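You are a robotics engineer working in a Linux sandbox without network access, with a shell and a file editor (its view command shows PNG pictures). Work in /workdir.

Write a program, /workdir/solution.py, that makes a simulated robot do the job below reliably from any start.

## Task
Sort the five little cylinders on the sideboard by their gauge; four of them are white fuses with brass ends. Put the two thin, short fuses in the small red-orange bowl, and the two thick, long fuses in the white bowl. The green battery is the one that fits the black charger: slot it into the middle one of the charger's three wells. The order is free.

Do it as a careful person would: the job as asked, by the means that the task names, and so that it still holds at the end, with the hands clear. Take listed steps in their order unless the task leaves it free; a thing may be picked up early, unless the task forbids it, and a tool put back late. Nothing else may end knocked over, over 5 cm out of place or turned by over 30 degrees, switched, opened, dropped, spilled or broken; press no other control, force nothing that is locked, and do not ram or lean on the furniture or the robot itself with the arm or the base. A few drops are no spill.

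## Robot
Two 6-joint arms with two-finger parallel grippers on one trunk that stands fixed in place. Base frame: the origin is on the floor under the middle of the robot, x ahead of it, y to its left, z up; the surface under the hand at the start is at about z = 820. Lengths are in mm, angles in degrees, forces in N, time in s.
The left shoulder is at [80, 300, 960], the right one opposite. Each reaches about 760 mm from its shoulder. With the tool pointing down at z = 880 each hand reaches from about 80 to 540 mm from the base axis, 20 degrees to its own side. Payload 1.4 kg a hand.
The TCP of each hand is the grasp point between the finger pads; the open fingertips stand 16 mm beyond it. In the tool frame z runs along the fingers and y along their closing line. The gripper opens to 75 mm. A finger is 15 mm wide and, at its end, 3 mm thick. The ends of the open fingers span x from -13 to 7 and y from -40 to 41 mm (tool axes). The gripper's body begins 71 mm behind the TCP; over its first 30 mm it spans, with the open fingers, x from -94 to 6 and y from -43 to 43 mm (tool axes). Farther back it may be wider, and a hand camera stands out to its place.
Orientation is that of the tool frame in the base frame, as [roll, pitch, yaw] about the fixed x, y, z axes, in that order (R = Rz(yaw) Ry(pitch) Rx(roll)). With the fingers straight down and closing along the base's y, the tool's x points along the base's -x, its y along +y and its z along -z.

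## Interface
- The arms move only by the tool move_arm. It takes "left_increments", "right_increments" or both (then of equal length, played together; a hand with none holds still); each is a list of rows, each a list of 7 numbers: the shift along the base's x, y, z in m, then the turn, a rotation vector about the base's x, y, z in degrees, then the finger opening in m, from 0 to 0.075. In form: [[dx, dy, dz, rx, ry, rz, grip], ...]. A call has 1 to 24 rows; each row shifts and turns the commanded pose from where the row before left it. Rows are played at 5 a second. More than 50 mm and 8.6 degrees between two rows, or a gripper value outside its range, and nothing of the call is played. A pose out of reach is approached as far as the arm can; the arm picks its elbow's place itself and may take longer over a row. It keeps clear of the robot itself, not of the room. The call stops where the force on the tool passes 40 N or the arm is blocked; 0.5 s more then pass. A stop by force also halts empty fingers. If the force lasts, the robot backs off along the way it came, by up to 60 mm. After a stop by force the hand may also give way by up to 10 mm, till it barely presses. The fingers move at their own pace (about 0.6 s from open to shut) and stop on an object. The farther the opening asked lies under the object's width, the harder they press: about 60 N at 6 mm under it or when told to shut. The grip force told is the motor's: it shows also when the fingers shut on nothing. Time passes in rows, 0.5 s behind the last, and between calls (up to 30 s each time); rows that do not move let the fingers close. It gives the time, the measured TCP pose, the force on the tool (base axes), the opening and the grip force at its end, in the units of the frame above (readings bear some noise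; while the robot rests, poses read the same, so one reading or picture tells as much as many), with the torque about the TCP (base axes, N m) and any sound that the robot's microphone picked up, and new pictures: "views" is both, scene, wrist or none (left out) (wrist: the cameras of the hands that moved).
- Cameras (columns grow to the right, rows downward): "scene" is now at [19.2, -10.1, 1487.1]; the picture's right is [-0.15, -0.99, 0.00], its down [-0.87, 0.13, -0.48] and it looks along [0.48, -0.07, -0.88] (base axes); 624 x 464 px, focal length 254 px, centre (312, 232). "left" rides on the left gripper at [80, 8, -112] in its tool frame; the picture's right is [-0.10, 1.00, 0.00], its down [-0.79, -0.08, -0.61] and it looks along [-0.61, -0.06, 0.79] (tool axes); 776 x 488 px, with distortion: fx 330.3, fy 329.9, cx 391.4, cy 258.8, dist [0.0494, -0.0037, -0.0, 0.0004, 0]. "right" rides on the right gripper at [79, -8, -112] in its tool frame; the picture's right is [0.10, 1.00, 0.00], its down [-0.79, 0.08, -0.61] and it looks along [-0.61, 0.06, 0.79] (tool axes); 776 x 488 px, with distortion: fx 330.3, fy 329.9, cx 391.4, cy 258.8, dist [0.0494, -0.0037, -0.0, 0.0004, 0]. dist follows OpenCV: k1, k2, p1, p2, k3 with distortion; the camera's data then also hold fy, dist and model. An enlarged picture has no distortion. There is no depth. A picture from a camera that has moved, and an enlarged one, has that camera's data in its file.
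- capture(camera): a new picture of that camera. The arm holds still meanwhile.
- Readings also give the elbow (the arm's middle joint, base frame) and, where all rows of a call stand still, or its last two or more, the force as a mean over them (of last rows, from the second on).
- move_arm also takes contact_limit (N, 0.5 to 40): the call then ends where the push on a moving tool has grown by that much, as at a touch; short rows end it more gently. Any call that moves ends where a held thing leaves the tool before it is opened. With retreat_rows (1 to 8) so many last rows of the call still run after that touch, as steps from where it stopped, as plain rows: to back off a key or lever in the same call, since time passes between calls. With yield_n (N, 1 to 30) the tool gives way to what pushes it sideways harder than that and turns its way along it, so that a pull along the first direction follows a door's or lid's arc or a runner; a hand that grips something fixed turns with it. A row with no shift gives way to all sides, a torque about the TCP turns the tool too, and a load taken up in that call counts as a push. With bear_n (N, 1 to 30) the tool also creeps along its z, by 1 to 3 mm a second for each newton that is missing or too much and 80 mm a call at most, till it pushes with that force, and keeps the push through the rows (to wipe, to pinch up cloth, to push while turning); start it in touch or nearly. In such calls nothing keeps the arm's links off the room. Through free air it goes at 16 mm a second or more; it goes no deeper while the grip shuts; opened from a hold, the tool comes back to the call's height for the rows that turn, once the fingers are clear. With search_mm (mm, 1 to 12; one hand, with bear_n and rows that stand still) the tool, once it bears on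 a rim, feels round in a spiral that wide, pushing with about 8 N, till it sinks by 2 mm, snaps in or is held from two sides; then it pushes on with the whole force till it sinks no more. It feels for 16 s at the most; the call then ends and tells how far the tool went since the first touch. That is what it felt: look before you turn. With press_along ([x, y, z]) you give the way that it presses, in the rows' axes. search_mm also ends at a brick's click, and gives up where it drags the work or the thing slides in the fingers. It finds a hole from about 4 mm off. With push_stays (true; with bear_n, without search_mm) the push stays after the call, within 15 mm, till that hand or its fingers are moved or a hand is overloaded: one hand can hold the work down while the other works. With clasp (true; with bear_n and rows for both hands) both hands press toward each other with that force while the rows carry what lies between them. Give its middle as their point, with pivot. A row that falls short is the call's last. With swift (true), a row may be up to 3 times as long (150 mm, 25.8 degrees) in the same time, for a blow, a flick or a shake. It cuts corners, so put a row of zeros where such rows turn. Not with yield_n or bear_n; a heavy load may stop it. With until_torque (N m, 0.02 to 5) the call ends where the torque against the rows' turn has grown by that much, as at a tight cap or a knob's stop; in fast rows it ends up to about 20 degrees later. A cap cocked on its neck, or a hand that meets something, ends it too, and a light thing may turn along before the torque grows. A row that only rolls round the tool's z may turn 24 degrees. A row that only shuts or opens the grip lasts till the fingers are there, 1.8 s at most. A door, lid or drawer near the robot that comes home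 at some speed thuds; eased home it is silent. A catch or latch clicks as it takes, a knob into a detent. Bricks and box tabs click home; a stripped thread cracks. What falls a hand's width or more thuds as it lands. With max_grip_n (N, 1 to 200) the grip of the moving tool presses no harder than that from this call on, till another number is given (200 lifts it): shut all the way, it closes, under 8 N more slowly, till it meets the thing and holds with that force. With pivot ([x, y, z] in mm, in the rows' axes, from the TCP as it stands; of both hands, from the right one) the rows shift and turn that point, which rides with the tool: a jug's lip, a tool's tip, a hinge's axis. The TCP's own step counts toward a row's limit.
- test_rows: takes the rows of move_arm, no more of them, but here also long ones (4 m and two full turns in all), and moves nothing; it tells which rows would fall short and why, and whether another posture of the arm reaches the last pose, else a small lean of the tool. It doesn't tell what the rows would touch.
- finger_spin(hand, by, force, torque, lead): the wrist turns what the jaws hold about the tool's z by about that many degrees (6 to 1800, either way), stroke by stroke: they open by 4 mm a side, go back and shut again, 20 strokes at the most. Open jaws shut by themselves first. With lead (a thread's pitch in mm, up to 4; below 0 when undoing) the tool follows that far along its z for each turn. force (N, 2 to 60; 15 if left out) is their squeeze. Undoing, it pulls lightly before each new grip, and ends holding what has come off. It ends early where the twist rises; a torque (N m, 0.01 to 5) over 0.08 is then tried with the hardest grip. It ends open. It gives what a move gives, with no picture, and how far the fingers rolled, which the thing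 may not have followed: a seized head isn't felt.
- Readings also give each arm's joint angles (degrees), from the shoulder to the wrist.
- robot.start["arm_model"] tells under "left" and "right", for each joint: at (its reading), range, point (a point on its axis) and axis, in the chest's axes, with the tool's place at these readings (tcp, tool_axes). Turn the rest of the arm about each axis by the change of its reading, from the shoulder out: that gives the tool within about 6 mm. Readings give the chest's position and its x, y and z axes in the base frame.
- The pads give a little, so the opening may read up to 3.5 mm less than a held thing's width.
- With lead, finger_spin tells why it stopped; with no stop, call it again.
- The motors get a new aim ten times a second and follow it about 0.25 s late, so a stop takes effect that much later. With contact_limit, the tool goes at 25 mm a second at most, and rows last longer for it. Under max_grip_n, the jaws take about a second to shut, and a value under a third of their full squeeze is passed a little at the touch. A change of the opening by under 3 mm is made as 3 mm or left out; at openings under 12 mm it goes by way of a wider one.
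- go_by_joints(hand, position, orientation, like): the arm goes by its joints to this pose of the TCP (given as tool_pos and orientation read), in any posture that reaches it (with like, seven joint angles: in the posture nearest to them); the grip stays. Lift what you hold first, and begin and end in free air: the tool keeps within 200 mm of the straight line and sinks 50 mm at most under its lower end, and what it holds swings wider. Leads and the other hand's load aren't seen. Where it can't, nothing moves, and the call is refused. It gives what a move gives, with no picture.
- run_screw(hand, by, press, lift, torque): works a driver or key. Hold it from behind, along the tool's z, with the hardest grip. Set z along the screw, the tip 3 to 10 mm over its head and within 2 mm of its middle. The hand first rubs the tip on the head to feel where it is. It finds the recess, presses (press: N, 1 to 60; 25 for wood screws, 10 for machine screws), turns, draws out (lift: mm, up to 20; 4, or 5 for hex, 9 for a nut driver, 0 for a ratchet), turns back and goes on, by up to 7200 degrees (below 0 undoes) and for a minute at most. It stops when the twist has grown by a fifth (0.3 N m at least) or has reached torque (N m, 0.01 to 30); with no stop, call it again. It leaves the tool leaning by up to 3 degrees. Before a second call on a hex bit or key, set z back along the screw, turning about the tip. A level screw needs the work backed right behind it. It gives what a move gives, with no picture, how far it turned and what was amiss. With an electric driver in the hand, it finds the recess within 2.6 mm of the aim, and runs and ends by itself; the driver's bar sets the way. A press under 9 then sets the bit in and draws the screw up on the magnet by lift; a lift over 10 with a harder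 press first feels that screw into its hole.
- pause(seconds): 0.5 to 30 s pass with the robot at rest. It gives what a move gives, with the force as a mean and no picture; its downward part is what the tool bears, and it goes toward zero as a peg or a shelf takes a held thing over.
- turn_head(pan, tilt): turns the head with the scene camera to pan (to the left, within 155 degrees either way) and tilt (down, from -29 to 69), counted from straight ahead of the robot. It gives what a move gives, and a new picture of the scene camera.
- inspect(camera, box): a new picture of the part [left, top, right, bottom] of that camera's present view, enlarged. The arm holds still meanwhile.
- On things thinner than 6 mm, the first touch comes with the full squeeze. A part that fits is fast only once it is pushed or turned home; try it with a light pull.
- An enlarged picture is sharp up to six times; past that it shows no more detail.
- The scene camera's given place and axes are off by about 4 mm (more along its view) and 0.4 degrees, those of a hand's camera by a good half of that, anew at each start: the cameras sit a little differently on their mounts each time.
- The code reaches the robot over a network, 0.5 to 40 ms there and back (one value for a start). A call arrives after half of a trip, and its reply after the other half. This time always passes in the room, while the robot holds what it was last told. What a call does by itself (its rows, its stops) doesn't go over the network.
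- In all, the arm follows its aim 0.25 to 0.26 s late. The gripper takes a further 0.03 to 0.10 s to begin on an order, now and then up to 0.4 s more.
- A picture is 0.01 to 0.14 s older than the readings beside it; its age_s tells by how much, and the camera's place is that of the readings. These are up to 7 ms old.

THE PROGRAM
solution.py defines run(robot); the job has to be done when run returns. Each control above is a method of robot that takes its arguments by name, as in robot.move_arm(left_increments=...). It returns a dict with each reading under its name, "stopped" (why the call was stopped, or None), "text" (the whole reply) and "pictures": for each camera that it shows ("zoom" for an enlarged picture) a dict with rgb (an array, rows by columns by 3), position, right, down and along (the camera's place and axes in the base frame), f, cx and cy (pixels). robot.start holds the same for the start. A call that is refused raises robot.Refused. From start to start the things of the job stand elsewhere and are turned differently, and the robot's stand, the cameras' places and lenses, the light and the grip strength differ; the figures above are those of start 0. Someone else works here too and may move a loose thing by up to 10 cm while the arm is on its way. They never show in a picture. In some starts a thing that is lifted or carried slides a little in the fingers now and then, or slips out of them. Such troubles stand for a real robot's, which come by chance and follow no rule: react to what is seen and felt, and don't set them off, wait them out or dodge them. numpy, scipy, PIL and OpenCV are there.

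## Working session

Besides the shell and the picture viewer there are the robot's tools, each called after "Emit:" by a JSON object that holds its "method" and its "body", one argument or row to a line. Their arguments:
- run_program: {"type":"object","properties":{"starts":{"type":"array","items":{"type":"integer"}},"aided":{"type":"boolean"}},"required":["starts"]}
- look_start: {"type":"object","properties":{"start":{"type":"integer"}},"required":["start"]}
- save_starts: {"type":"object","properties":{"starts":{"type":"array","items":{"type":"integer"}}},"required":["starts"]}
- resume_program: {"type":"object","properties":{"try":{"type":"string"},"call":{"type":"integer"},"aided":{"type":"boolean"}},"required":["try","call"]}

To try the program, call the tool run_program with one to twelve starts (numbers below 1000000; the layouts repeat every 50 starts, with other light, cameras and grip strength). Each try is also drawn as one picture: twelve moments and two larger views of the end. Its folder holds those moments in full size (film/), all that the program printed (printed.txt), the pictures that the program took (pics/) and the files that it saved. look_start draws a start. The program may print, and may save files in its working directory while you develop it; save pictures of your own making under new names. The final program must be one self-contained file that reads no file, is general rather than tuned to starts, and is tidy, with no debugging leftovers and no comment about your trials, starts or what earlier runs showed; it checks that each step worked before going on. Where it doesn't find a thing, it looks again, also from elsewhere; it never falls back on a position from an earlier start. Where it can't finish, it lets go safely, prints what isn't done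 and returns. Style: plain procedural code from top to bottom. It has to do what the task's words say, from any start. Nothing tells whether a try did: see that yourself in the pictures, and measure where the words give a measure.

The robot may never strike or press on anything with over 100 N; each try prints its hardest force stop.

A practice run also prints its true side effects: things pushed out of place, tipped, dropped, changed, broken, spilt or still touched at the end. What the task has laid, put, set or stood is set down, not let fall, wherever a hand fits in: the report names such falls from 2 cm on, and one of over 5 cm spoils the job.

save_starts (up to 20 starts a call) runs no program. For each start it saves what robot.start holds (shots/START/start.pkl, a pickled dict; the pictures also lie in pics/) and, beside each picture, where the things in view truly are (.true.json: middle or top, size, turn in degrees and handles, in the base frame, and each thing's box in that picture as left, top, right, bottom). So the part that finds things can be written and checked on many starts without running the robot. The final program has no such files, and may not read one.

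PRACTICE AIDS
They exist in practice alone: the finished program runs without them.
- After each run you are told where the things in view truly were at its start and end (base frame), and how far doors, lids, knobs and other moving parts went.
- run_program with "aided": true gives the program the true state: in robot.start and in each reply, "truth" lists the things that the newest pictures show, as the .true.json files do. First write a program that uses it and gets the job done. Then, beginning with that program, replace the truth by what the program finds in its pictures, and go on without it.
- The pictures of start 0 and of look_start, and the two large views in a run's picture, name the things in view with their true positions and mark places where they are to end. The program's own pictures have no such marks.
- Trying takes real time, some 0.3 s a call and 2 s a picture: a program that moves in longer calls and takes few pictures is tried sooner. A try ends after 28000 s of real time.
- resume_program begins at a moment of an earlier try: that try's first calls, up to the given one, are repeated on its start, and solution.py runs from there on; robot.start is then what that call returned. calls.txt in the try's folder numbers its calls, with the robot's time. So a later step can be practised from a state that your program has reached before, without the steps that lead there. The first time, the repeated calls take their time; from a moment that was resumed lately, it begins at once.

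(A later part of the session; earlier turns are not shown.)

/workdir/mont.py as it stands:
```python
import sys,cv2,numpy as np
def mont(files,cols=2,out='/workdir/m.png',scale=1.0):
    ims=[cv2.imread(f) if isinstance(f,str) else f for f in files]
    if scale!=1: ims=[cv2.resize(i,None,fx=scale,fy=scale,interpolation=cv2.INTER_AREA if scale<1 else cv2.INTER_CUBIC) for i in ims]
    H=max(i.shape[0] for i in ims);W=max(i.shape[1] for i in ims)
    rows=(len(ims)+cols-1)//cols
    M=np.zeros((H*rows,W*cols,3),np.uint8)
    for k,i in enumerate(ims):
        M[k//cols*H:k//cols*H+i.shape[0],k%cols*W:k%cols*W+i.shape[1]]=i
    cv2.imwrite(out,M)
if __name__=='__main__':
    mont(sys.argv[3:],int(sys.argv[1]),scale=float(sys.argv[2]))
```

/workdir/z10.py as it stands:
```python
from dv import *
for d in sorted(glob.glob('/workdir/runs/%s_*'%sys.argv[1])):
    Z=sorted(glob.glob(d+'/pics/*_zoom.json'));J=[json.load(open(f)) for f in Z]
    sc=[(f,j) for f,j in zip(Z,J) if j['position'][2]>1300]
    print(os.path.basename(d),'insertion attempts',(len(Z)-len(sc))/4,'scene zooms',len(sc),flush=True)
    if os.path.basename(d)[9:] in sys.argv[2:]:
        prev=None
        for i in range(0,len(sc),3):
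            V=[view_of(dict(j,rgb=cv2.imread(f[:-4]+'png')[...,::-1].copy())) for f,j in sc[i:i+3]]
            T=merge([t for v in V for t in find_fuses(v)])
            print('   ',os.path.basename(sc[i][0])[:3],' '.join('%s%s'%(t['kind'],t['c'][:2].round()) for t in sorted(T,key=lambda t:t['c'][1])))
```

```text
truly, at the end (base frame, mm): 30 A cartridge fuse middle [585.0, -204.0, 834.0], turned 103.0 degrees; salsa bowl middle [581.0, -196.0, 842.0], turned -86.0 degrees; 30 A cartridge fuse middle [580.0, -185.0, 834.0], turned -85.0 degrees; 60 A cartridge fuse middle [524.0, 312.0, 843.0], turned 94.0 degrees; soup bowl middle [525.0, 327.0, 852.0], turned 76.0 degrees; 60 A cartridge fuse middle [525.0, 333.0, 840.0], turned 95.0 degrees; rechargeable battery middle [650.0, 22.0, 857.0], turned -169.0 degrees; charger well 2 top [650.0, 20.0, 832.0], turned -90.0 degrees; key card middle [490.0, 530.0, 821.0], turned 102.0 degrees; safe key 1 middle [509.0, -576.0, 970.0], slid to -0.0 (shut 0.0, open 2.0); safe key 4 middle [509.0, -576.0, 938.0], slid to -0.0 (shut 0.0, open 2.0); safe key 7 middle [509.0, -576.0, 906.0], slid to -0.0 (shut 0.0, open 2.0); safe key 2 middle [509.0, -610.0, 970.0], slid to -0.0 (shut 0.0, open 2.0); safe key C middle [509.0, -576.0, 874.0], slid to -0.0 (shut 0.0, open 2.0); safe key 5 middle [509.0, -610.0, 938.0], slid to -0.0 (shut 0.0, open 2.0); safe key 8 middle [509.0, -610.0, 906.0], slid to -0.0 (shut 0.0, open 2.0)
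truly, parts that move: vaporiser switch slides from 0 (shut) to 8 (open) mm: -0 at the start, -0 to -0 on the way, -0 at the end; sideboard top drawer slides from 0 (shut) to 312 (open) mm: 0 at the start, 0 to 0 on the way, 0 at the end; safe key C slides from 0 (shut) to 2 (open) mm: -0 at the start, -0 to -0 on the way, -0 at the end; games drawer slides from 0 (shut) to 312 (open) mm: 0 at the start, 0 to 0 on the way, 0 at the end; torch switch slides from 0 (shut) to 14 (open) mm: 0 at the start, 0 to 0 on the way, 0 at the end; safe door turns from 0 (shut) to 100 (open) degrees: 0 at the start, 0 to 0 on the way, 0 at the end; charger switch slides from 0 (shut) to 14 (open) mm: 0 at the start, 0 to 0 on the way, 0 at the end; bedding drawer slides from 0 (shut) to 312 (open) mm: 0 at the start, 0 to 0 on the way, 0 at the end
Done: both thin fuses in the red bowl.
Done: both thick fuses in the white bowl.
Done: the battery in the charger's middle well.

start 268: the program ran to its end; ended at 434 s after 255 calls; force stops 0; side effects: none; picture: runs/028_start268/film.png
truly, at the start (base frame, mm): 30 A cartridge fuse middle [535.0, -238.0, 827.0], turned -99.0 degrees; salsa bowl middle [550.0, -363.0, 842.0], turned -54.0 degrees; 30 A cartridge fuse middle [502.0, 45.0, 827.0], turned 85.0 degrees; 60 A cartridge fuse middle [556.0, -116.0, 830.0], turned 158.0 degrees; soup bowl middle [490.0, 305.0, 852.0], turned 85.0 degrees; 60 A cartridge fuse middle [430.0, 149.0, 830.0], turned 179.0 degrees; rechargeable battery middle [440.0, -247.0, 845.0], turned -114.0 degrees; charger well 2 top [650.0, -30.0, 832.0], turned -90.0 degrees; key card middle [490.0, 480.0, 821.0], turned 102.0 degrees; sideboard top drawer middle [537.0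, 367.0, 652.0], slid to 0.0 (shut 0.0, open 312.0); games drawer middle [546.0, -140.0, 713.0], slid to 0.0 (shut 0.0, open 312.0); mosquito vaporiser middle [680.0, 190.0, 835.0], turned -90.0 degrees; router middle [730.0, -330.0, 905.0], turned -90.0 degrees; dynamo torch middle [697.0, 431.0, 840.0], turned -100.0 degrees; charger switch middle [612.0, -50.0, 863.0], slid to 0.0 (shut 0.0, open 14.0); battery charger middle [640.0, -30.0, 838.0], turned -90.0 degrees
truly, at the end (base frame, mm): 30 A cartridge fuse middle [548.0, -373.0, 834.0], turned -100.0 degrees; salsa bowl middle [550.0, -363.0, 842.0], turned -54.0 degrees; 30 A cartridge fuse middle [551.0, -351.0, 834.0], turned 83.0 degrees; 60 A cartridge fuse middle [478.0, 241.0, 839.0], turned 82.0 degrees; soup bowl middle [477.0, 239.0, 852.0], turned 85.0 degrees; 60 A cartridge fuse middle [465.0, 223.0, 847.0], turned -115.0 degrees; rechargeable battery middle [651.0, -30.0, 857.0], turned -89.0 degrees; charger well 2 top [650.0, -30.0, 832.0], turned -90.0 degrees; key card middle [490.0, 480.0, 821.0], turned 102.0 degrees; safe key 1 middle [509.0, -626.0, 970.0], slid to -0.0 (shut 0.0, open 2.0); safe key 4 middle [509.0, -626.0, 938.0], slid to -0.0 (shut 0.0, open 2.0); safe key 7 middle [509.0, -626.0, 906.0], slid to -0.0 (shut 0.0, open 2.0); safe key C middle [509.0, -626.0, 874.0], slid to -0.0 (shut 0.0, open 2.0); safe key 2 middle [509.0, -660.0, 970.0], slid to -0.0 (shut 0.0, open 2.0); safe key 5 middle [509.0, -660.0, 938.0], slid to -0.0 (shut 0.0, open 2.0); safe key 8 middle [509.0, -660.0, 906.0], slid to -0.0 (shut 0.0, open 2.0)
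truly, parts that move: sideboard top drawer slides from 0 (shut) to 312 (open) mm: 0 at the start, 0 to 0 on the way, 0 at the end; games drawer slides from 0 (shut) to 312 (open) mm: 0 at the start, 0 to 0 on the way, 0 at the end; charger switch slides from 0 (shut) to 14 (open) mm: 0 at the start, 0 to 0 on the way, 0 at the end; safe door turns from 0 (shut) to 100 (open) degrees: 0 at the start, 0 to 0 on the way, 0 at the end; bedding drawer slides from 0 (shut) to 312 (open) mm: 0 at the start, 0 to 0 on the way, 0 at the end; torch switch slides from 0 (shut) to 14 (open) mm: 0 at the start, 0 to 0 on the way, 0 at the end; vaporiser switch slides from 0 (shut) to 8 (open) mm: -0 at the start, -0 to -0 on the way, -0 at the end; safe key 1 slides from 0 (shut) to 2 (open) mm: -0 at the start, -0 to -0 on the way, -0 at the end
Done: both thin fuses in the red bowl.
Done: both thick fuses in the white bowl.
Done: the battery in the charger's middle well.

start 271: the program ran to its end; ended at 517 s after 284 calls; force stops 0; side effects: none; picture: runs/028_start271/film.png
truly, at the start (base frame, mm): 30 A cartridge fuse middle [439.0, -3.0, 827.0], turned 49.0 degrees; salsa bowl middle [466.0, -240.0, 842.0], turned 129.0 degrees; 30 A cartridge fuse middle [482.0, 115.0, 827.0], turned -128.0 degrees; 60 A cartridge fuse middle [456.0, -59.0, 830.0], turned -101.0 degrees; soup bowl middle [475.0, 290.0, 852.0], turned 158.0 degrees; 60 A cartridge fuse middle [575.0, 137.0, 830.0], turned 126.0 degrees; rechargeable battery middle [373.0, -145.0, 845.0], turned 23.0 degrees; charger well 2 top [600.0, 20.0, 832.0], turned -90.0 degrees; key card middle [440.0, 530.0, 821.0], turned 102.0 degrees; router middle [680.0, -280.0, 905.0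], turned -90.0 degrees; games drawer middle [496.0, -90.0, 713.0], slid to 0.0 (shut 0.0, open 312.0); sideboard top drawer middle [487.0, 417.0, 652.0], slid to 0.0 (shut 0.0, open 312.0); mosquito vaporiser middle [630.0, 240.0, 835.0], turned -90.0 degrees; charger switch middle [562.0, 0.0, 863.0], slid to 0.0 (shut 0.0, open 14.0); safe door middle [470.0, -640.0, 942.0], turned to 0.0 degrees (shut 0.0, open 100.0); bedding drawer middle [495.0, -607.0, 713.0], slid to 0.0 (shut 0.0, open 312.0)
truly, at the end (base frame, mm): 30 A cartridge fuse middle [464.0, -244.0, 834.0], turned -83.0 degrees; salsa bowl middle [466.0, -240.0, 842.0], turned 129.0 degrees; 30 A cartridge fuse middle [464.0, -228.0, 834.0], turned -79.0 degrees; 60 A cartridge fuse middle [475.0, 272.0, 844.0], turned -88.0 degrees; soup bowl middle [475.0, 290.0, 852.0], turned 158.0 degrees; 60 A cartridge fuse middle [476.0, 296.0, 840.0], turned 86.0 degrees; rechargeable battery middle [600.0, 22.0, 857.0], turned 51.0 degrees; charger well 2 top [600.0, 20.0, 832.0], turned -90.0 degrees; safe key 1 middle [459.0, -576.0, 970.0], slid to -0.0 (shut 0.0, open 2.0); safe key 4 middle [459.0, -576.0, 938.0], slid to -0.0 (shut 0.0, open 2.0); key card middle [440.0, 530.0, 821.0], turned 102.0 degrees; safe key 7 middle [459.0, -576.0, 906.0], slid to -0.0 (shut 0.0, open 2.0); safe key 2 middle [459.0, -610.0, 970.0], slid to -0.0 (shut 0.0, open 2.0); safe key C middle [459.0, -576.0, 874.0], slid to -0.0 (shut 0.0, open 2.0); safe key 5 middle [459.0, -610.0, 938.0], slid to -0.0 (shut 0.0, open 2.0); safe key 8 middle [459.0, -610.0, 906.0], slid to -0.0 (shut 0.0, open 2.0)
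truly, parts that move: games drawer slides from 0 (shut) to 312 (open) mm: 0 at the start, 0 to 0 on the way, 0 at the end; sideboard top drawer slides from 0 (shut) to 312 (open) mm: 0 at the start, 0 to 0 on the way, 0 at the end; charger switch slides from 0 (shut) to 14 (open) mm: 0 at the start, 0 to 0 on the way, 0 at the end; safe door turns from 0 (shut) to 100 (open) degrees: 0 at the start, 0 to 0 on the way, 0 at the end; bedding drawer slides from 0 (shut) to 312 (open) mm: 0 at the start, 0 to 0 on the way, 0 at the end; torch switch slides from 0 (shut) to 14 (open) mm: 0 at the start, 0 to 0 on the way, 0 at the end; vaporiser switch slides from 0 (shut) to 8 (open) mm: -0 at the start, -0 to -0 on the way, -0 at the end; safe key 1 slides from 0 (shut) to 2 (open) mm: -0 at the start, -0 to -0 on the way, -0 at the end
Setback: the thin fuse meets something on its way down.
Done: both thin fuses in the red bowl.
Done: both thick fuses in the white bowl.
Done: the battery in the charger's middle well.

start 277: the program ran to its end; ended at 509 s after 300 calls; force stops 0; side effects: none; picture: runs/028_start277/film.png
truly, at the start (base frame, mm): 30 A cartridge fuse middle [516.0, -212.0, 827.0], turned 168.0 degrees; salsa bowl middle [637.0, -224.0, 842.0], turned -4.0 degrees; 30 A cartridge fuse middle [467.0, 33.0, 827.0], turned -131.0 degrees; 60 A cartridge fuse middle [636.0, -87.0, 830.0], turned -7.0 degrees; soup bowl middle [575.0, 313.0, 852.0], turned 28.0 degrees; 60 A cartridge fuse middle [591.0, 66.0, 830.0], turned 168.0 degrees; rechargeable battery middle [549.0, -47.0, 845.0], turned 68.0 degrees; charger well 2 top [700.0, 20.0, 832.0], turned -90.0 degrees; key card middle [540.0, 530.0, 821.0], turned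 102.0 degrees; sideboard top drawer middle [587.0, 417.0, 652.0], slid to 0.0 (shut 0.0, open 312.0); games drawer middle [596.0, -90.0, 713.0], slid to 0.0 (shut 0.0, open 312.0); mosquito vaporiser middle [730.0, 240.0, 835.0], turned -90.0 degrees; torch switch middle [706.0, 488.0, 866.0], slid to 0.0 (shut 0.0, open 14.0); router middle [780.0, -280.0, 905.0], turned -90.0 degrees; router switch middle [777.0, -330.0, 869.0], slid to 14.0 (shut 0.0, open 14.0); safe door middle [570.0, -640.0, 942.0], turned to 0.0 degrees (shut 0.0, open 100.0)
truly, at the end (base frame, mm): 30 A cartridge fuse middle [639.0, -238.0, 834.0], turned 95.0 degrees; salsa bowl middle [637.0, -224.0, 842.0], turned -4.0 degrees; 30 A cartridge fuse middle [633.0, -215.0, 834.0], turned -78.0 degrees; 60 A cartridge fuse middle [574.0, 330.0, 843.0], turned 87.0 degrees; soup bowl middle [575.0, 313.0, 852.0], turned 28.0 degrees; 60 A cartridge fuse middle [573.0, 309.0, 839.0], turned 87.0 degrees; rechargeable battery middle [701.0, 21.0, 857.0], turned 78.0 degrees; charger well 2 top [700.0, 20.0, 832.0], turned -90.0 degrees; safe key 1 middle [559.0, -576.0, 970.0], slid to -0.0 (shut 0.0, open 2.0); key card middle [540.0, 530.0, 821.0], turned 102.0 degrees; safe key 4 middle [559.0, -576.0, 938.0], slid to -0.0 (shut 0.0, open 2.0); safe key 7 middle [559.0, -576.0, 906.0], slid to -0.0 (shut 0.0, open 2.0); safe key 2 middle [559.0, -610.0, 970.0], slid to -0.0 (shut 0.0, open 2.0); safe key C middle [559.0, -576.0, 874.0], slid to -0.0 (shut 0.0, open 2.0); safe key 5 middle [559.0, -610.0, 938.0], slid to -0.0 (shut 0.0, open 2.0); safe key 8 middle [559.0, -610.0, 906.0], slid to -0.0 (shut 0.0, open 2.0)
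truly, parts that move: sideboard top drawer slides from 0 (shut) to 312 (open) mm: 0 at the start, 0 to 0 on the way, 0 at the end; games drawer slides from 0 (shut) to 312 (open) mm: 0 at the start, 0 to 0 on the way, 0 at the end; torch switch slides from 0 (shut) to 14 (open) mm: 0 at the start, 0 to 0 on the way, 0 at the end; router switch slides from 0 (shut) to 14 (open) mm: 14 at the start, 14 to 14 on the way, 14 at the end; safe door turns from 0 (shut) to 100 (open) degrees: 0 at the start, 0 to 0 on the way, 0 at the end; charger switch slides from 0 (shut) to 14 (open) mm: 0 at the start, 0 to 0 on the way, 0 at the end; bedding drawer slides from 0 (shut) to 312 (open) mm: 0 at the start, 0 to 0 on the way, 0 at the end; vaporiser switch slides from 0 (shut) to 8 (open) mm: -0 at the start, -0 to -0 on the way, -0 at the end
Done: both thin fuses in the red bowl.
Done: both thick fuses in the white bowl.
Done: the battery in the charger's middle well.

start 284: the program ran to its end; ended at 588 s after 339 calls; force stops 0; side effects: none; picture: runs/028_start284/film.png
truly, at the start (base frame, mm): 30 A cartridge fuse middle [476.0, -62.0, 827.0], turned -68.0 degrees; salsa bowl middle [510.0, -370.0, 842.0], turned -139.0 degrees; 30 A cartridge fuse middle [420.0, 154.0, 827.0], turned -141.0 degrees; 60 A cartridge fuse middle [592.0, -164.0, 830.0], turned -89.0 degrees; soup bowl middle [513.0, 282.0, 852.0], turned -75.0 degrees; 60 A cartridge fuse middle [455.0, 100.0, 830.0], turned -80.0 degrees; rechargeable battery middle [423.0, -109.0, 845.0], turned -8.0 degrees; charger well 2 top [650.0, -30.0, 832.0], turned -90.0 degrees; key card middle [490.0, 480.0, 821.0], turned 102.0 degrees; games drawer middle [546.0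, -140.0, 713.0], slid to 0.0 (shut 0.0, open 312.0); sideboard top drawer middle [537.0, 367.0, 652.0], slid to 0.0 (shut 0.0, open 312.0); mosquito vaporiser middle [680.0, 190.0, 835.0], turned -90.0 degrees; charger switch middle [612.0, -50.0, 863.0], slid to 0.0 (shut 0.0, open 14.0); router middle [730.0, -330.0, 905.0], turned -90.0 degrees; dynamo torch middle [697.0, 431.0, 840.0], turned -100.0 degrees; battery charger middle [640.0, -30.0, 838.0], turned -90.0 degrees
truly, at the end (base frame, mm): 30 A cartridge fuse middle [507.0, -379.0, 834.0], turned 79.0 degrees; salsa bowl middle [510.0, -370.0, 842.0], turned -139.0 degrees; 30 A cartridge fuse middle [511.0, -357.0, 834.0], turned -93.0 degrees; 60 A cartridge fuse middle [512.0, 268.0, 843.0], turned 70.0 degrees; soup bowl middle [513.0, 282.0, 852.0], turned -75.0 degrees; 60 A cartridge fuse middle [514.0, 288.0, 839.0], turned -88.0 degrees; rechargeable battery middle [652.0, -31.0, 857.0], turned 11.0 degrees; charger well 2 top [650.0, -30.0, 832.0], turned -90.0 degrees; key card middle [490.0, 480.0, 821.0], turned 102.0 degrees; safe key 1 middle [509.0, -626.0, 970.0], slid to -0.0 (shut 0.0, open 2.0); safe key 4 middle [509.0, -626.0, 938.0], slid to -0.0 (shut 0.0, open 2.0); safe key 7 middle [509.0, -626.0, 906.0], slid to -0.0 (shut 0.0, open 2.0); safe key C middle [509.0, -626.0, 874.0], slid to -0.0 (shut 0.0, open 2.0); safe key 2 middle [509.0, -660.0, 970.0], slid to -0.0 (shut 0.0, open 2.0); safe key 5 middle [509.0, -660.0, 938.0], slid to -0.0 (shut 0.0, open 2.0); safe key 8 middle [509.0, -660.0, 906.0], slid to -0.0 (shut 0.0, open 2.0)
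truly, parts that move: games drawer slides from 0 (shut) to 312 (open) mm: 0 at the start, 0 to 0 on the way, 0 at the end; sideboard top drawer slides from 0 (shut) to 312 (open) mm: 0 at the start, 0 to 0 on the way, 0 at the end; charger switch slides from 0 (shut) to 14 (open) mm: 0 at the start, 0 to 0 on the way, 0 at the end; safe door turns from 0 (shut) to 100 (open) degrees: 0 at the start, 0 to 0 on the way, 0 at the end; bedding drawer slides from 0 (shut) to 312 (open) mm: 0 at the start, 0 to 0 on the way, 0 at the end; torch switch slides from 0 (shut) to 14 (open) mm: 0 at the start, 0 to 0 on the way, 0 at the end; vaporiser switch slides from 0 (shut) to 8 (open) mm: -0 at the start, -0 to -0 on the way, -0 at the end; safe key 1 slides from 0 (shut) to 2 (open) mm: -0 at the start, -0 to -0 on the way, -0 at the end
Setback: the thin fuse is not where it was.
Setback: the thick fuse is not in the fingers.
Done: both thin fuses in the red bowl.
Done: both thick fuses in the white bowl.
Done: the battery in the charger's middle well.

start 285: the program ran to its end; ended at 528 s after 279 calls; force stops 0; side effects: none; picture: runs/028_start285/film.png
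truly, at the start (base frame, mm): 30 A cartridge fuse middle [546.0, -20.0, 827.0], turned 40.0 degrees; salsa bowl middle [573.0, -221.0, 842.0], turned -91.0 degrees; 30 A cartridge fuse middle [464.0, 62.0, 827.0], turned -163.0 degrees; 60 A cartridge fuse middle [564.0, -92.0, 830.0], turned 91.0 degrees; soup bowl middle [538.0, 270.0, 852.0], turned 14.0 degrees; 60 A cartridge fuse middle [423.0, 220.0, 830.0], turned -160.0 degrees; rechargeable battery middle [506.0, -88.0, 845.0], turned -88.0 degrees; charger well 2 top [650.0, 20.0, 832.0], turned -90.0 degrees; key card middle [490.0, 530.0, 821.0], turned 102.0 degrees; mosquito vaporiser middle [680.0, 240.0, 835.0], turned -90.0 degrees; sideboard top drawer middle [537.0, 417.0, 652.0], slid to 0.0 (shut 0.0, open 312.0); games drawer middle [546.0, -90.0, 713.0], slid to 0.0 (shut 0.0, open 312.0); torch switch middle [656.0, 488.0, 866.0], slid to 0.0 (shut 0.0, open 14.0); router middle [730.0, -280.0, 905.0], turned -90.0 degrees; dynamo torch middle [697.0, 481.0, 840.0], turned -100.0 degrees; charger switch middle [612.0, 0.0, 863.0], slid to 0.0 (shut 0.0, open 14.0)
truly, at the end (base frame, mm): 30 A cartridge fuse middle [573.0, -213.0, 834.0], turned 98.0 degrees; salsa bowl middle [573.0, -222.0, 842.0], turned -91.0 degrees; 30 A cartridge fuse middle [570.0, -229.0, 834.0], turned 99.0 degrees; 60 A cartridge fuse middle [537.0, 284.0, 843.0], turned 91.0 degrees; soup bowl middle [538.0, 270.0, 852.0], turned 14.0 degrees; 60 A cartridge fuse middle [537.0, 263.0, 839.0], turned -90.0 degrees; rechargeable battery middle [650.0, 22.0, 857.0], turned -72.0 degrees; charger well 2 top [650.0, 20.0, 832.0], turned -90.0 degrees; safe key 1 middle [509.0, -576.0, 970.0], slid to -0.0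 (shut 0.0, open 2.0); safe key 4 middle [509.0, -576.0, 938.0], slid to -0.0 (shut 0.0, open 2.0); safe key 7 middle [509.0, -576.0, 906.0], slid to -0.0 (shut 0.0, open 2.0); key card middle [490.0, 530.0, 821.0], turned 102.0 degrees; safe key 2 middle [509.0, -610.0, 970.0], slid to -0.0 (shut 0.0, open 2.0); safe key C middle [509.0, -576.0, 874.0], slid to -0.0 (shut 0.0, open 2.0); safe key 5 middle [509.0, -610.0, 938.0], slid to -0.0 (shut 0.0, open 2.0); safe key 8 middle [509.0, -610.0, 906.0], slid to -0.0 (shut 0.0, open 2.0)
truly, parts that move: sideboard top drawer slides from 0 (shut) to 312 (open) mm: 0 at the start, 0 to 0 on the way, 0 at the end; games drawer slides from 0 (shut) to 312 (open) mm: 0 at the start, 0 to 0 on the way, 0 at the end; torch switch slides from 0 (shut) to 14 (open) mm: 0 at the start, 0 to 0 on the way, 0 at the end; charger switch slides from 0 (shut) to 14 (open) mm: 0 at the start, 0 to 0 on the way, 0 at the end; safe door turns from 0 (shut) to 100 (open) degrees: 0 at the start, 0 to 0 on the way, 0 at the end; bedding drawer slides from 0 (shut) to 312 (open) mm: 0 at the start, 0 to 0 on the way, 0 at the end; safe knob turns from 0 (shut) to 80 (open) degrees: 0 at the start, 0 to 0 on the way, 0 at the end; vaporiser switch slides from 0 (shut) to 8 (open) mm: -0 at the start, -0 to -0 on the way, -0 at the end
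Done: both thin fuses in the red bowl.
Done: both thick fuses in the white bowl.
Done: the battery in the charger's middle well.

start 287: the program ran to its end; ended at 472 s after 266 calls; force stops 0; side effects: none; picture: runs/028_start287/film.png
truly, at the start (base frame, mm): 30 A cartridge fuse middle [604.0, -241.0, 827.0], turned -59.0 degrees; salsa bowl middle [479.0, -335.0, 842.0], turned 75.0 degrees; 30 A cartridge fuse middle [439.0, 23.0, 827.0], turned 2.0 degrees; 60 A cartridge fuse middle [555.0, -166.0, 830.0], turned 148.0 degrees; soup bowl middle [494.0, 228.0, 852.0], turned 43.0 degrees; 60 A cartridge fuse middle [572.0, 70.0, 830.0], turned 108.0 degrees; rechargeable battery middle [470.0, -85.0, 845.0], turned -140.0 degrees; charger well 2 top [650.0, -80.0, 832.0], turned -90.0 degrees; key card middle [490.0, 430.0, 821.0], turned 102.0 degrees; games drawer middle [546.0, -190.0, 713.0], slid to 0.0 (shut 0.0, open 312.0); sideboard top drawer middle [537.0, 317.0, 652.0], slid to 0.0 (shut 0.0, open 312.0); charger switch middle [612.0, -100.0, 863.0], slid to 0.0 (shut 0.0, open 14.0); dynamo torch middle [697.0, 381.0, 840.0], turned -100.0 degrees; mosquito vaporiser middle [680.0, 140.0, 835.0], turned -90.0 degrees; battery charger middle [640.0, -80.0, 838.0], turned -90.0 degrees; router middle [730.0, -380.0, 905.0], turned -90.0 degrees
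truly, at the end (base frame, mm): 30 A cartridge fuse middle [481.0, -325.0, 834.0], turned 79.0 degrees; salsa bowl middle [479.0, -335.0, 842.0], turned 75.0 degrees; 30 A cartridge fuse middle [477.0, -349.0, 834.0], turned -98.0 degrees; 60 A cartridge fuse middle [497.0, 245.0, 843.0], turned 70.0 degrees; soup bowl middle [494.0, 228.0, 852.0], turned 43.0 degrees; 60 A cartridge fuse middle [491.0, 223.0, 840.0], turned 77.0 degrees; rechargeable battery middle [650.0, -79.0, 857.0], turned -147.0 degrees; charger well 2 top [650.0, -80.0, 832.0], turned -90.0 degrees; key card middle [490.0, 430.0, 821.0], turned 102.0 degrees; safe key 1 middle [509.0, -676.0, 970.0], slid to -0.0 (shut 0.0, open 2.0); safe key 4 middle [509.0, -676.0, 938.0], slid to -0.0 (shut 0.0, open 2.0); safe key 7 middle [509.0, -676.0, 906.0], slid to -0.0 (shut 0.0, open 2.0); safe key C middle [509.0, -676.0, 874.0], slid to -0.0 (shut 0.0, open 2.0); safe key 8 middle [509.0, -710.0, 906.0], slid to -0.0 (shut 0.0, open 2.0); safe key 0 middle [509.0, -710.0, 874.0], slid to -0.0 (shut 0.0, open 2.0); torch switch middle [656.0, 388.0, 866.0], slid to 0.0 (shut 0.0, open 14.0)
truly, parts that move: games drawer slides from 0 (shut) to 312 (open) mm: 0 at the start, 0 to 0 on the way, 0 at the end; sideboard top drawer slides from 0 (shut) to 312 (open) mm: 0 at the start, 0 to 0 on the way, 0 at the end; charger switch slides from 0 (shut) to 14 (open) mm: 0 at the start, 0 to 0 on the way, 0 at the end; router switch slides from 0 (shut) to 14 (open) mm: 14 at the start, 14 to 14 on the way, 14 at the end; torch switch slides from 0 (shut) to 14 (open) mm: 0 at the start, 0 to 0 on the way, 0 at the end; vaporiser switch slides from 0 (shut) to 8 (open) mm: -0 at the start, -0 to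 -0 on the way, -0 at the end; safe key 1 slides from 0 (shut) to 2 (open) mm: -0 at the start, -0 to -0 on the way, -0 at the end; safe key 4 slides from 0 (shut) to 2 (open) mm: -0 at the start, -0 to -0 on the way, -0 at the end
Setback: the thin fuse is not where it was.
Done: both thin fuses in the red bowl.
Done: both thick fuses in the white bowl.
Done: the battery in the charger's middle well.

start 290: the program ran to its end; ended at 437 s after 254 calls; force stops 0; side effects: none; picture: runs/028_start290/film.png
truly, at the start (base frame, mm): 30 A cartridge fuse middle [596.0, -181.0, 827.0], turned -110.0 degrees; salsa bowl middle [623.0, -412.0, 842.0], turned -4.0 degrees; 30 A cartridge fuse middle [485.0, 30.0, 827.0], turned -60.0 degrees; 60 A cartridge fuse middle [559.0, -110.0, 830.0], turned -66.0 degrees; soup bowl middle [575.0, 214.0, 852.0], turned 161.0 degrees; 60 A cartridge fuse middle [586.0, 32.0, 830.0], turned 116.0 degrees; rechargeable battery middle [557.0, -267.0, 845.0], turned -52.0 degrees; charger well 2 top [700.0, -80.0, 832.0], turned -90.0 degrees; key card middle [540.0, 430.0, 821.0], turned 102.0 degrees; games drawer middle [596.0, -190.0, 713.0], slid to 0.0 (shut 0.0, open 312.0); sideboard top drawer middle [587.0, 317.0, 652.0], slid to 0.0 (shut 0.0, open 312.0); vaporiser switch middle [674.0, 140.0, 832.0], slid to -0.0 (shut 0.0, open 8.0); charger switch middle [662.0, -100.0, 863.0], slid to 0.0 (shut 0.0, open 14.0); dynamo torch middle [747.0, 381.0, 840.0], turned -100.0 degrees; battery charger middle [690.0, -80.0, 838.0], turned -90.0 degrees; mosquito vaporiser middle [730.0, 140.0, 835.0], turned -90.0 degrees
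truly, at the end (base frame, mm): 30 A cartridge fuse middle [618.0, -421.0, 834.0], turned -109.0 degrees; salsa bowl middle [623.0, -412.0, 842.0], turned -4.0 degrees; 30 A cartridge fuse middle [625.0, -401.0, 834.0], turned -95.0 degrees; 60 A cartridge fuse middle [578.0, 233.0, 845.0], turned 75.0 degrees; soup bowl middle [575.0, 214.0, 852.0], turned 161.0 degrees; 60 A cartridge fuse middle [575.0, 207.0, 840.0], turned 84.0 degrees; rechargeable battery middle [699.0, -79.0, 857.0], turned -41.0 degrees; charger well 2 top [700.0, -80.0, 832.0], turned -90.0 degrees; key card middle [540.0, 430.0, 821.0], turned 102.0 degrees; safe key 1 middle [559.0, -676.0, 970.0], slid to -0.0 (shut 0.0, open 2.0); safe key 4 middle [559.0, -676.0, 938.0], slid to -0.0 (shut 0.0, open 2.0); safe key 7 middle [559.0, -676.0, 906.0], slid to -0.0 (shut 0.0, open 2.0); safe key C middle [559.0, -676.0, 874.0], slid to -0.0 (shut 0.0, open 2.0)
truly, parts that move: games drawer slides from 0 (shut) to 312 (open) mm: 0 at the start, 0 to 0 on the way, 0 at the end; sideboard top drawer slides from 0 (shut) to 312 (open) mm: 0 at the start, 0 to 0 on the way, 0 at the end; vaporiser switch slides from 0 (shut) to 8 (open) mm: -0 at the start, -0 to -0 on the way, -0 at the end; charger switch slides from 0 (shut) to 14 (open) mm: 0 at the start, 0 to 0 on the way, 0 at the end; safe key 2 slides from 0 (shut) to 2 (open) mm: -0 at the start, -0 to -0 on the way, -0 at the end; safe key 1 slides from 0 (shut) to 2 (open) mm: -0 at the start, -0 to -0 on the way, -0 at the end; safe key 4 slides from 0 (shut) to 2 (open) mm: -0 at the start, -0 to -0 on the way, -0 at the end; torch crank turns from 0 (shut) to 360 (open) degrees: -0 at the start, -0 to -0 on the way, -0 at the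 end
Setback: the thick fuse is not in the fingers.
Done: both thin fuses in the red bowl.
Done: both thick fuses in the white bowl.
Done: the battery in the charger's middle well.

start 296: the program ran to its end; ended at 484 s after 294 calls; force stops 0; side effects: none; picture: runs/028_start296/film.png
truly, at the start (base frame, mm): 30 A cartridge fuse middle [469.0, -221.0, 827.0], turned 168.0 degrees; salsa bowl middle [599.0, -273.0, 842.0], turned -50.0 degrees; 30 A cartridge fuse middle [585.0, 15.0, 827.0], turned -68.0 degrees; 60 A cartridge fuse middle [607.0, -82.0, 830.0], turned -27.0 degrees; soup bowl middle [538.0, 247.0, 852.0], turned 135.0 degrees; 60 A cartridge fuse middle [584.0, 82.0, 830.0], turned -62.0 degrees; rechargeable battery middle [544.0, -159.0, 845.0], turned 177.0 degrees; charger well 2 top [700.0, -30.0, 832.0], turned -90.0 degrees; key card middle [540.0, 480.0, 821.0], turned 102.0 degrees; vaporiser switch middle [674.0, 190.0, 832.0], slid to -0.0 (shut 0.0, open 8.0); games drawer middle [596.0, -140.0, 713.0], slid to 0.0 (shut 0.0, open 312.0); sideboard top drawer middle [587.0, 367.0, 652.0], slid to 0.0 (shut 0.0, open 312.0); mosquito vaporiser middle [730.0, 190.0, 835.0], turned -90.0 degrees; charger switch middle [662.0, -50.0, 863.0], slid to 0.0 (shut 0.0, open 14.0); router middle [780.0, -330.0, 905.0], turned -90.0 degrees; dynamo torch middle [747.0, 431.0, 840.0], turned -100.0 degrees
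truly, at the end (base frame, mm): 30 A cartridge fuse middle [597.0, -282.0, 834.0], turned 90.0 degrees; salsa bowl middle [599.0, -273.0, 842.0], turned -50.0 degrees; 30 A cartridge fuse middle [595.0, -261.0, 834.0], turned -77.0 degrees; 60 A cartridge fuse middle [590.0, 201.0, 843.0], turned -105.0 degrees; soup bowl middle [587.0, 185.0, 852.0], turned 134.0 degrees; 60 A cartridge fuse middle [584.0, 181.0, 839.0], turned -106.0 degrees; rechargeable battery middle [696.0, -31.0, 857.0], turned -177.0 degrees; charger well 2 top [695.0, -31.0, 832.0], turned -90.0 degrees; key card middle [540.0, 480.0, 821.0], turned 102.0 degrees; safe key 1 middle [559.0, -626.0, 970.0], slid to -0.0 (shut 0.0, open 2.0); safe key 4 middle [559.0, -626.0, 938.0], slid to -0.0 (shut 0.0, open 2.0); safe key 7 middle [559.0, -626.0, 906.0], slid to -0.0 (shut 0.0, open 2.0); safe key C middle [559.0, -626.0, 874.0], slid to -0.0 (shut 0.0, open 2.0); safe key 2 middle [559.0, -660.0, 970.0], slid to -0.0 (shut 0.0, open 2.0); safe key 5 middle [559.0, -660.0, 938.0], slid to -0.0 (shut 0.0, open 2.0); safe key 8 middle [559.0, -660.0, 906.0], slid to -0.0 (shut 0.0, open 2.0)
truly, parts that move: vaporiser switch slides from 0 (shut) to 8 (open) mm: -0 at the start, -0 to -0 on the way, -0 at the end; games drawer slides from 0 (shut) to 312 (open) mm: 0 at the start, 0 to 0 on the way, 0 at the end; sideboard top drawer slides from 0 (shut) to 312 (open) mm: 0 at the start, 0 to 0 on the way, 0 at the end; charger switch slides from 0 (shut) to 14 (open) mm: 0 at the start, 0 to 0 on the way, 0 at the end; safe door turns from 0 (shut) to 100 (open) degrees: 0 at the start, 0 to 0 on the way, 0 at the end; bedding drawer slides from 0 (shut) to 312 (open) mm: 0 at the start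, 0 to 0 on the way, 0 at the end; safe key 1 slides from 0 (shut) to 2 (open) mm: -0 at the start, -0 to -0 on the way, -0 at the end; safe key 4 slides from 0 (shut) to 2 (open) mm: -0 at the start, -0 to -0 on the way, -0 at the end
Done: both thin fuses in the red bowl.
Done: both thick fuses in the white bowl.
Done: the battery in the charger's middle well.
```

```bash
cd /workdir && python3 z10.py 028 255 271 284 287 290 | cut -c1-110 | grep -v "attempts 1.0 scene zooms 2[14]$" ; cmp solution.py solution_028.py && cmp solution.py runs/028_start296/solution.py && echo same; for s in 284 290; do ls runs/028_start$s/pics | grep png | awk -F_ '$1>110' | sed 's/.png//;s/_left/l/;s/_right/r/;s/_zoom/z/' | tr '\n' ' '; echo; done
```

```text
028_start255 insertion attempts 1.0 scene zooms 27
    007 thick[ 685. -109.] thin[520.  -2.] thin[552.  58.] thick[501. 133.]
    094 thick[ 685. -109.] thin[520.  -2.] thin[552.  58.]
    157 thick[ 685. -109.] thin[520.  -2.] thin[552.  58.]
    172 thick[ 685. -109.] thin[591. -72.] thin[552.  58.] thick[527. 337.]
    208 thin[ 546. -225.] thick[ 685. -109.] thin[590. -72.] thick[527. 337.]
    240 thin[ 546. -225.] thick[ 685. -109.] thin[513.  -5.]
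    272 thin[ 546. -227.] thin[ 545. -209.] thick[ 685. -109.]
    303 thin[ 546. -227.] thin[ 545. -209.] thick[523.  -8.]
    337 thin[ 546. -227.] thin[ 545. -209.]
    007 thick[451. -62.] thin[433.  -5.] thin[476. 114.] thick[571. 136.]
    111 thick[451. -62.] thin[433.  -5.] thin[476. 114.] thick[571. 136.]
    148 thick[450. -62.] thin[433.  -5.] thin[476. 114.] thick[476. 295.]
    183 thin[ 462. -249.] thick[450. -62.] thin[476. 114.] thick[476. 295.]
    223 thin[ 462. -249.] thin[476. 114.] thick[479. 279.]
    261 thin[ 462. -249.] thin[476. 113.] thick[479. 279.]
    290 thin[ 462. -249.] thin[405.  -3.] thick[479. 279.]
    323 thin[ 462. -253.] thin[ 462. -236.] thick[479. 279.]
028_start284 insertion attempts 1.0 scene zooms 41
    007 thick[ 598. -166.] thin[480. -63.] thick[459. 101.] thin[424. 155.]
    117 thick[ 598. -166.] thin[480. -63.] thick[459. 101.] thin[424. 155.]
    153 thick[ 598. -166.] thin[480. -63.] thin[424. 155.] thick[525. 288.]
    168 thick[ 598. -166.] thin[ 456. -112.] thin[424. 155.] thick[525. 288.]
    202 thick[ 598. -166.] thin[424. 155.] thick[525. 288.]
    226 thick[ 601. -163.] thin[424. 155.] thick[525. 288.]
    259 thick[ 601. -163.] thin[466.  -1.] thick[525. 288.]
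    292 thin[ 520. -363.] thick[ 601. -163.] thick[525. 288.]
    330 thin[ 520. -363.] thick[464.  -2.] thick[524. 288.]
    368 thin[ 520. -363.]
    371 thin[ 520. -363.]
    374 
    377 thin[ 520. -363.]
    380 
    007 thin[ 608. -248.] thick[ 559. -172.] thin[441.  18.] thick[574.  65.]
    111 thin[ 608. -248.] thick[ 559. -172.] thin[441.  18.] thick[574.  65.]
    150 thin[ 608. -248.] thick[ 559. -172.] thin[441.  18.] thick[500. 227.]
    185 thin[ 608. -248.] thick[ 559. -172.] thick[500. 227.]
    198 thin[ 626. -176.] thick[ 559. -172.] thick[500. 227.]
    232 thin[ 485. -360.] thin[ 489. -336.] thick[ 558. -172.] thick[500. 227.]
    271 thin[ 486. -360.] thin[ 489. -336.] thick[463.  -1.] thick[500. 227.]
    304 thin[ 486. -360.] thin[ 489. -336.] thick[498. 222.] thick[507. 246.]
    007 thin[ 594. -183.] thick[ 556. -112.] thin[482.  28.] thick[583.  30.]
    117 thin[ 594. -183.] thick[ 556. -112.] thin[482.  28.] thick[583.  30.]
    152 thick[ 556. -112.] thin[482.  28.] thick[583.  30.]
    191 thick[ 556. -112.] thin[482.  28.] thick[579. 214.]
    228 thick[ 556. -112.] thick[579. 214.]
    252 thick[520. -40.] thick[579. 214.]
    290 thick[579. 208.] thick[586. 235.]
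028_start296 insertion attempts 2.0 scene zooms 21
same
117z 118z 119z 123l 126l 139l 151l 153z 154z 155z 159r 162r 168z 169z 170z 172r 176r 190r 199r 202z 203z 204z 208r 211r 226z 227z 228z 231l 234l 245l 259z 260z 261z 265r 268r 279r 290r 292z 293z 294z 298r 301r 314r 330z 331z 332z 336l 339l 354l 366l 368z 369z 370z 371z 372z 373z 374z 375z 376z 377z 378z 379z 380z 381z 
117z 118z 119z 123r 126r 138r 150r 152z 153z 154z 158l 161l 175l 188l 191z 192z 193z 196r 200r 214r 223r 226r 228z 229z 230z 234r 237r 252z 253z 254z 257l 260l 275l 288l 290z 291z 292z 
```

```bash
cd /workdir && grep -H "not in the fingers\|slipping" runs/0{1[3-9],2[0-9]}_*/printed.txt | sed 's/runs.//;s/.printed.txt//' ; cat > z16.py <<'E'
from dv import *
# for all logged picks of thick fuses: lean, pitch, how low the fingers got, width, and whether it was lost
for d in sorted(glob.glob('/workdir/runs/0*')):
    if os.path.basename(d)<'016' or not os.path.exists(d+'/out.txt'): continue
    out=open(d+'/out.txt').read().split('\n')
    idx=[i for i,l in enumerate(out) if ' choose' in l]+[len(out)]
    for i,j in zip(idx,idx[1:]):
        if 'thing=<thick' not in out[i]: continue
        seg=out[i:j];lost=any('not in the fingers' in l or 'slipping' in l for l in seg)
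        pk=[l for l in seg if ' pick ' in l]
        if lost: print(os.path.basename(d),'\n'.join(l[:170] for l in seg if any(w in l for w in('choose','sink','pick','TROUBLE')))[-900:])
E
python3 z16.py
```

```text
013_start14:Setback: the battery is not in the fingers.
013_start15:Setback: the thin fuse is not in the fingers.
015_start23:Setback: the thick fuse is not in the fingers.
016_start51:Setback: the thick fuse is not in the fingers.
016_start59:Setback: the thick fuse is slipping toward the fingertips.
018_start51:Setback: the thick fuse is not in the fingers.
020_start48:Setback: the thick fuse is not in the fingers.
020_start49:Setback: the thick fuse is not in the fingers.
021_start49:Setback: the thick fuse is slipping toward the fingertips.
022_start101:Setback: the thick fuse is not in the fingers.
023_start107:Setback: the thick fuse is not in the fingers.
026_start235:Setback: the thick fuse is not in the fingers.
028_start284:Setback: the thick fuse is not in the fingers.
028_start290:Setback: the thick fuse is not in the fingers.
016_start51 6.5 830.2] [-0.39 -0.92 0.00] 0.96> p=[613.5 115.6 842.8] opening=32.50 cost=9.71 pitch=20.00 held=<thick [2.2 -0.00 13.1] [0
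176  sink (38) [-2.6 0.76 40.2] [0.15 -0.08 0.24] lead [4.4 -0.15 -2.8] F [-9.3 3.4 -0.80]
178  sink (22) [2.6 -0.87 26.1] [0.07 -0.35 0.00] lead [1.9 0.95 -7.0] F [-0.40 0.70 0.70]
182  sink (8) [0.91 -0.41 14.6] [-0.05 -0.42 0.07] lead [3.9 0.57 -2.9] F [2.4 -1.00 1.2]
183  sink (0) [1.8 -0.24 5.1] [0.04 -0.44 -0.23] lead [2.1 0.79 -8.0] F [-10.1 4.1 0.60]
184  sink (0) [1.5 0.29 1.9] [0.02 -0.53 -0.16] lead [0.65 0.50 -9.9] F [8.6 -3.6 5.0]
185  sink (0) [1.7 0.57 1.7] [0.00 -0.23 0.13] lead [-1.0 -0.08 -11.6] F [9.5 -4.6 4.0]
186  sink (0) [1.1 -0.11 1.2] [-0.15 -0.39 0.07] lead [-2.2 0.03 -12.8] F [-3.0 1.7 3.0]
187  sink (0) [1.1 -0.01 1.3] [-0.15 -0.39 0.17] lead [-3.3 0.05 -14.2] F [-2.2 1.00 2.1]
189 !! TROUBLE in play the thick fuse is not in the fingers
016_start59 2.5 -0.00 10.2] 
190  sink (38) [1.8 -0.71 40.7] [-0.12 0.17 -0.13] lead [-1.8 -0.25 -4.5] F [0.20 0.90 1.7]
193  sink (22) [0.26 0.36 24.1] [-0.13 0.16 0.20] lead [-2.3 -0.47 -4.6] F [0.30 0.50 2.0]
194  sink (8) [-0.27 0.79 8.1] [0.24 -0.26 0.15] lead [-1.9 -1.3 -4.8] F [0.40 0.90 2.4]
195  sink (0) [0.35 0.30 4.7] [0.28 -0.47 0.04] lead [-2.2 -1.5 -9.7] F [-3.9 -0.10 6.4]
196  sink (0) [0.17 0.57 3.9] [0.15 -0.46 -0.02] lead [-2.2 -2.1 -13.7] F [-7.3 -1.1 6.4]
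197  sink (0) [0.25 0.20 3.6] [0.08 -0.34 0.22] lead [-2.3 -2.2 -17.5] F [-11.4 -0.60 7.0]
199 !! TROUBLE in pick the thick fuse is slipping toward the fingertips
201  sink (30) [4.5 0.79 42.1] [0.34 -1.6 -0.04] lead [-3.4 0.16 -14.0] F [1.7 1.4 2.3]
202  sink (8) [-0.04 0.04 8.6] [0.00 -0.01 0.00] lead [-3.3 0.14 -14.7] F [-3.5 -0.90 3.5]
203  sink (0) [0.70 0.30 0.09] [0.00 -0.01 0.00] lead [-4.0 -0.16 -14.8] F [0.10 0.70 2.8]
018_start51 .8 1.6 830.2] [0.55 0.84 -0.00] 0.83> p=[519.1 1.3 842.2] opening=42.50 cost=2.15 pitch=15.00 held=<thick [1.5 0.00 12.2] [0.97 -0
236  sink (38) [1.5 -1.8 42.3] [-0.14 -0.39 0.34] lead [-0.04 2.6 -7.7] F [2.7 -1.1 1.7]
239  sink (22) [-2.5 2.8 11.5] [0.95 0.89 -0.17] lead [2.7 -0.56 8.4] F [7.0 -5.7 0.60]
241  sink (8) [-0.76 -0.01 7.2] [-0.07 -0.09 -0.12] lead [2.9 -1.4 7.4] F [7.2 -4.6 -0.60]
242  sink (0) [1.6 -1.7 5.9] [-0.41 -0.68 -0.19] lead [1.3 0.21 1.6] F [4.8 -3.6 2.4]
243  sink (0) [0.58 -0.57 4.0] [-0.27 -0.42 0.18] lead [0.77 0.76 -2.4] F [4.8 -3.5 0.70]
244  sink (0) [0.29 -0.48 3.0] [-0.25 0.01 0.18] lead [0.52 1.2 -5.3] F [-6.2 5.2 -1.2]
245  sink (0) [0.39 -0.98 2.8] [-0.21 -0.12 0.06] lead [0.17 2.2 -8.1] F [3.7 -3.7 2.9]
246  sink (0) [0.38 -0.87 2.6] [-0.34 -0.15 0.13] lead [-0.19 3.0 -10.7] F [5.3 -4.5 4.0]
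249 !! TROUBLE in play the thick fuse is not in the fingers
021_start49  [6.2 0.10 0.80]
179  sink (0) [1.0 0.13 3.2] [-0.03 -0.72 -0.10] lead [-0.19 -0.50 -0.50] F [-6.6 -0.90 0.20]
180  sink (0) [0.23 0.02 3.3] [-0.13 -0.34 -0.12] lead [-0.44 -0.52 -3.8] F [-7.0 -1.6 0.30]
181  sink (0) [0.04 0.02 2.9] [-0.19 -0.09 -0.00] lead [-0.49 -0.54 -6.7] F [-5.5 -1.1 1.4]
182  sink (0) [0.66 -2.1 2.5] [-0.15 -0.02 -0.15] lead [-1.1 1.5 -9.1] F [-9.1 -0.60 1.6]
183  sink (0) [0.04 0.72 2.5] [-0.02 -0.02 0.11] lead [-1.2 0.82 -11.6] F [0.70 -0.50 3.3]
186 !! TROUBLE in pick the thick fuse is slipping toward the fingertips
188  sink (30) [-2.4 -0.05 18.5] [-0.04 1.1 0.14] lead [5.9 0.35 10.4] F [10.1 1.4 -0.40]
189  sink (8) [1.7 1.6 15.0] [0.25 -0.68 0.21] lead [4.1 -1.2 3.6] F [11.7 0.70 0.80]
190  sink (0) [4.8 2.4 14.2] [0.73 -2.1 -0.13] lead [-0.79 -3.6 -10.4] F [8.3 0.80 4.9]
191  sink (0) [5.1 1.3 13.5] [0.70 -1.8 -0.16] lead [-6.0 -4.8 -23.7] F [-1.7 0.40 5.0]
022_start101 202  choose {hand=right thing=<thick [633.0 -139.8 830.2] [-0.10 1.00 -0.00] 1.00> p=[630.2 -144.5 842.5] opening=32.50 cost=21.32 pitch=35.00 held=<thick [3.6 -0.00 13.0
207  sink (38.00) [0.41 -0.86 42.7] [0.30 -0.01 -0.11] lead [-0.47 2.3 -7.8] F [-2.8 -0.10 0.60]
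209  sink (22) [-3.0 -0.13 8.7] [-0.22 1.5 -0.02] lead [2.3 2.4 5.8] F [-7.6 -1.6 -1.8]
211  sink (8) [1.4 -0.21 8.7] [0.01 -0.44 -0.13] lead [0.00 0.00 0.00] F [3.3 0.20 0.20]
213 !! TROUBLE in play the thick fuse is not in the fingers
023_start107 128  choose {hand=left thing=<thick [521.5 -63.0 830.2] [-0.97 -0.24 -0.00] 0.86> p=[516.9 -63.3 840.1] opening=42.50 cost=1.73 pitch=35.00 held=<thick [2.1 0.00 10.7] [0
133  sink (38.00) [-3.1 3.5 22.8] [1.4 1.6 0.03] lead [5.6 -0.49 11.4] F [6.6 -7.5 -0.70]
138  sink (22) [-0.39 1.1 19.6] [0.14 0.20 0.00] lead [5.2 0.44 2.4] F [-2.7 2.1 -0.20]
139  sink (8) [2.2 -2.0 19.2] [-0.58 -0.54 0.06] lead [3.2 2.3 -9.0] F [4.7 -4.6 2.1]
140  sink (0) [1.9 -0.90 3.4] [-0.26 -0.45 0.09] lead [1.3 3.2 -12.4] F [3.6 -5.0 4.8]
141  sink (0) [1.4 -1.3 3.2] [-0.23 -0.55 0.08] lead [-0.05 4.4 -15.7] F [3.0 -4.5 4.9]
142  sink (0) [1.5 -1.1 3.0] [-0.35 -0.69 0.06] lead [-1.5 5.5 -18.7] F [3.3 -5.4 5.8]
145 !! TROUBLE in play the thick fuse is not in the fingers
```

```bash
cd /workdir && cmp solution.py solution_028.py && echo same && wc -l solution.py && python3 -m py_compile solution.py && grep -nE "open\(|pickle|imwrite|\.save\(|truth|np\.load" solution.py; echo done
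```

```text
same
1612 solution.py
done
```

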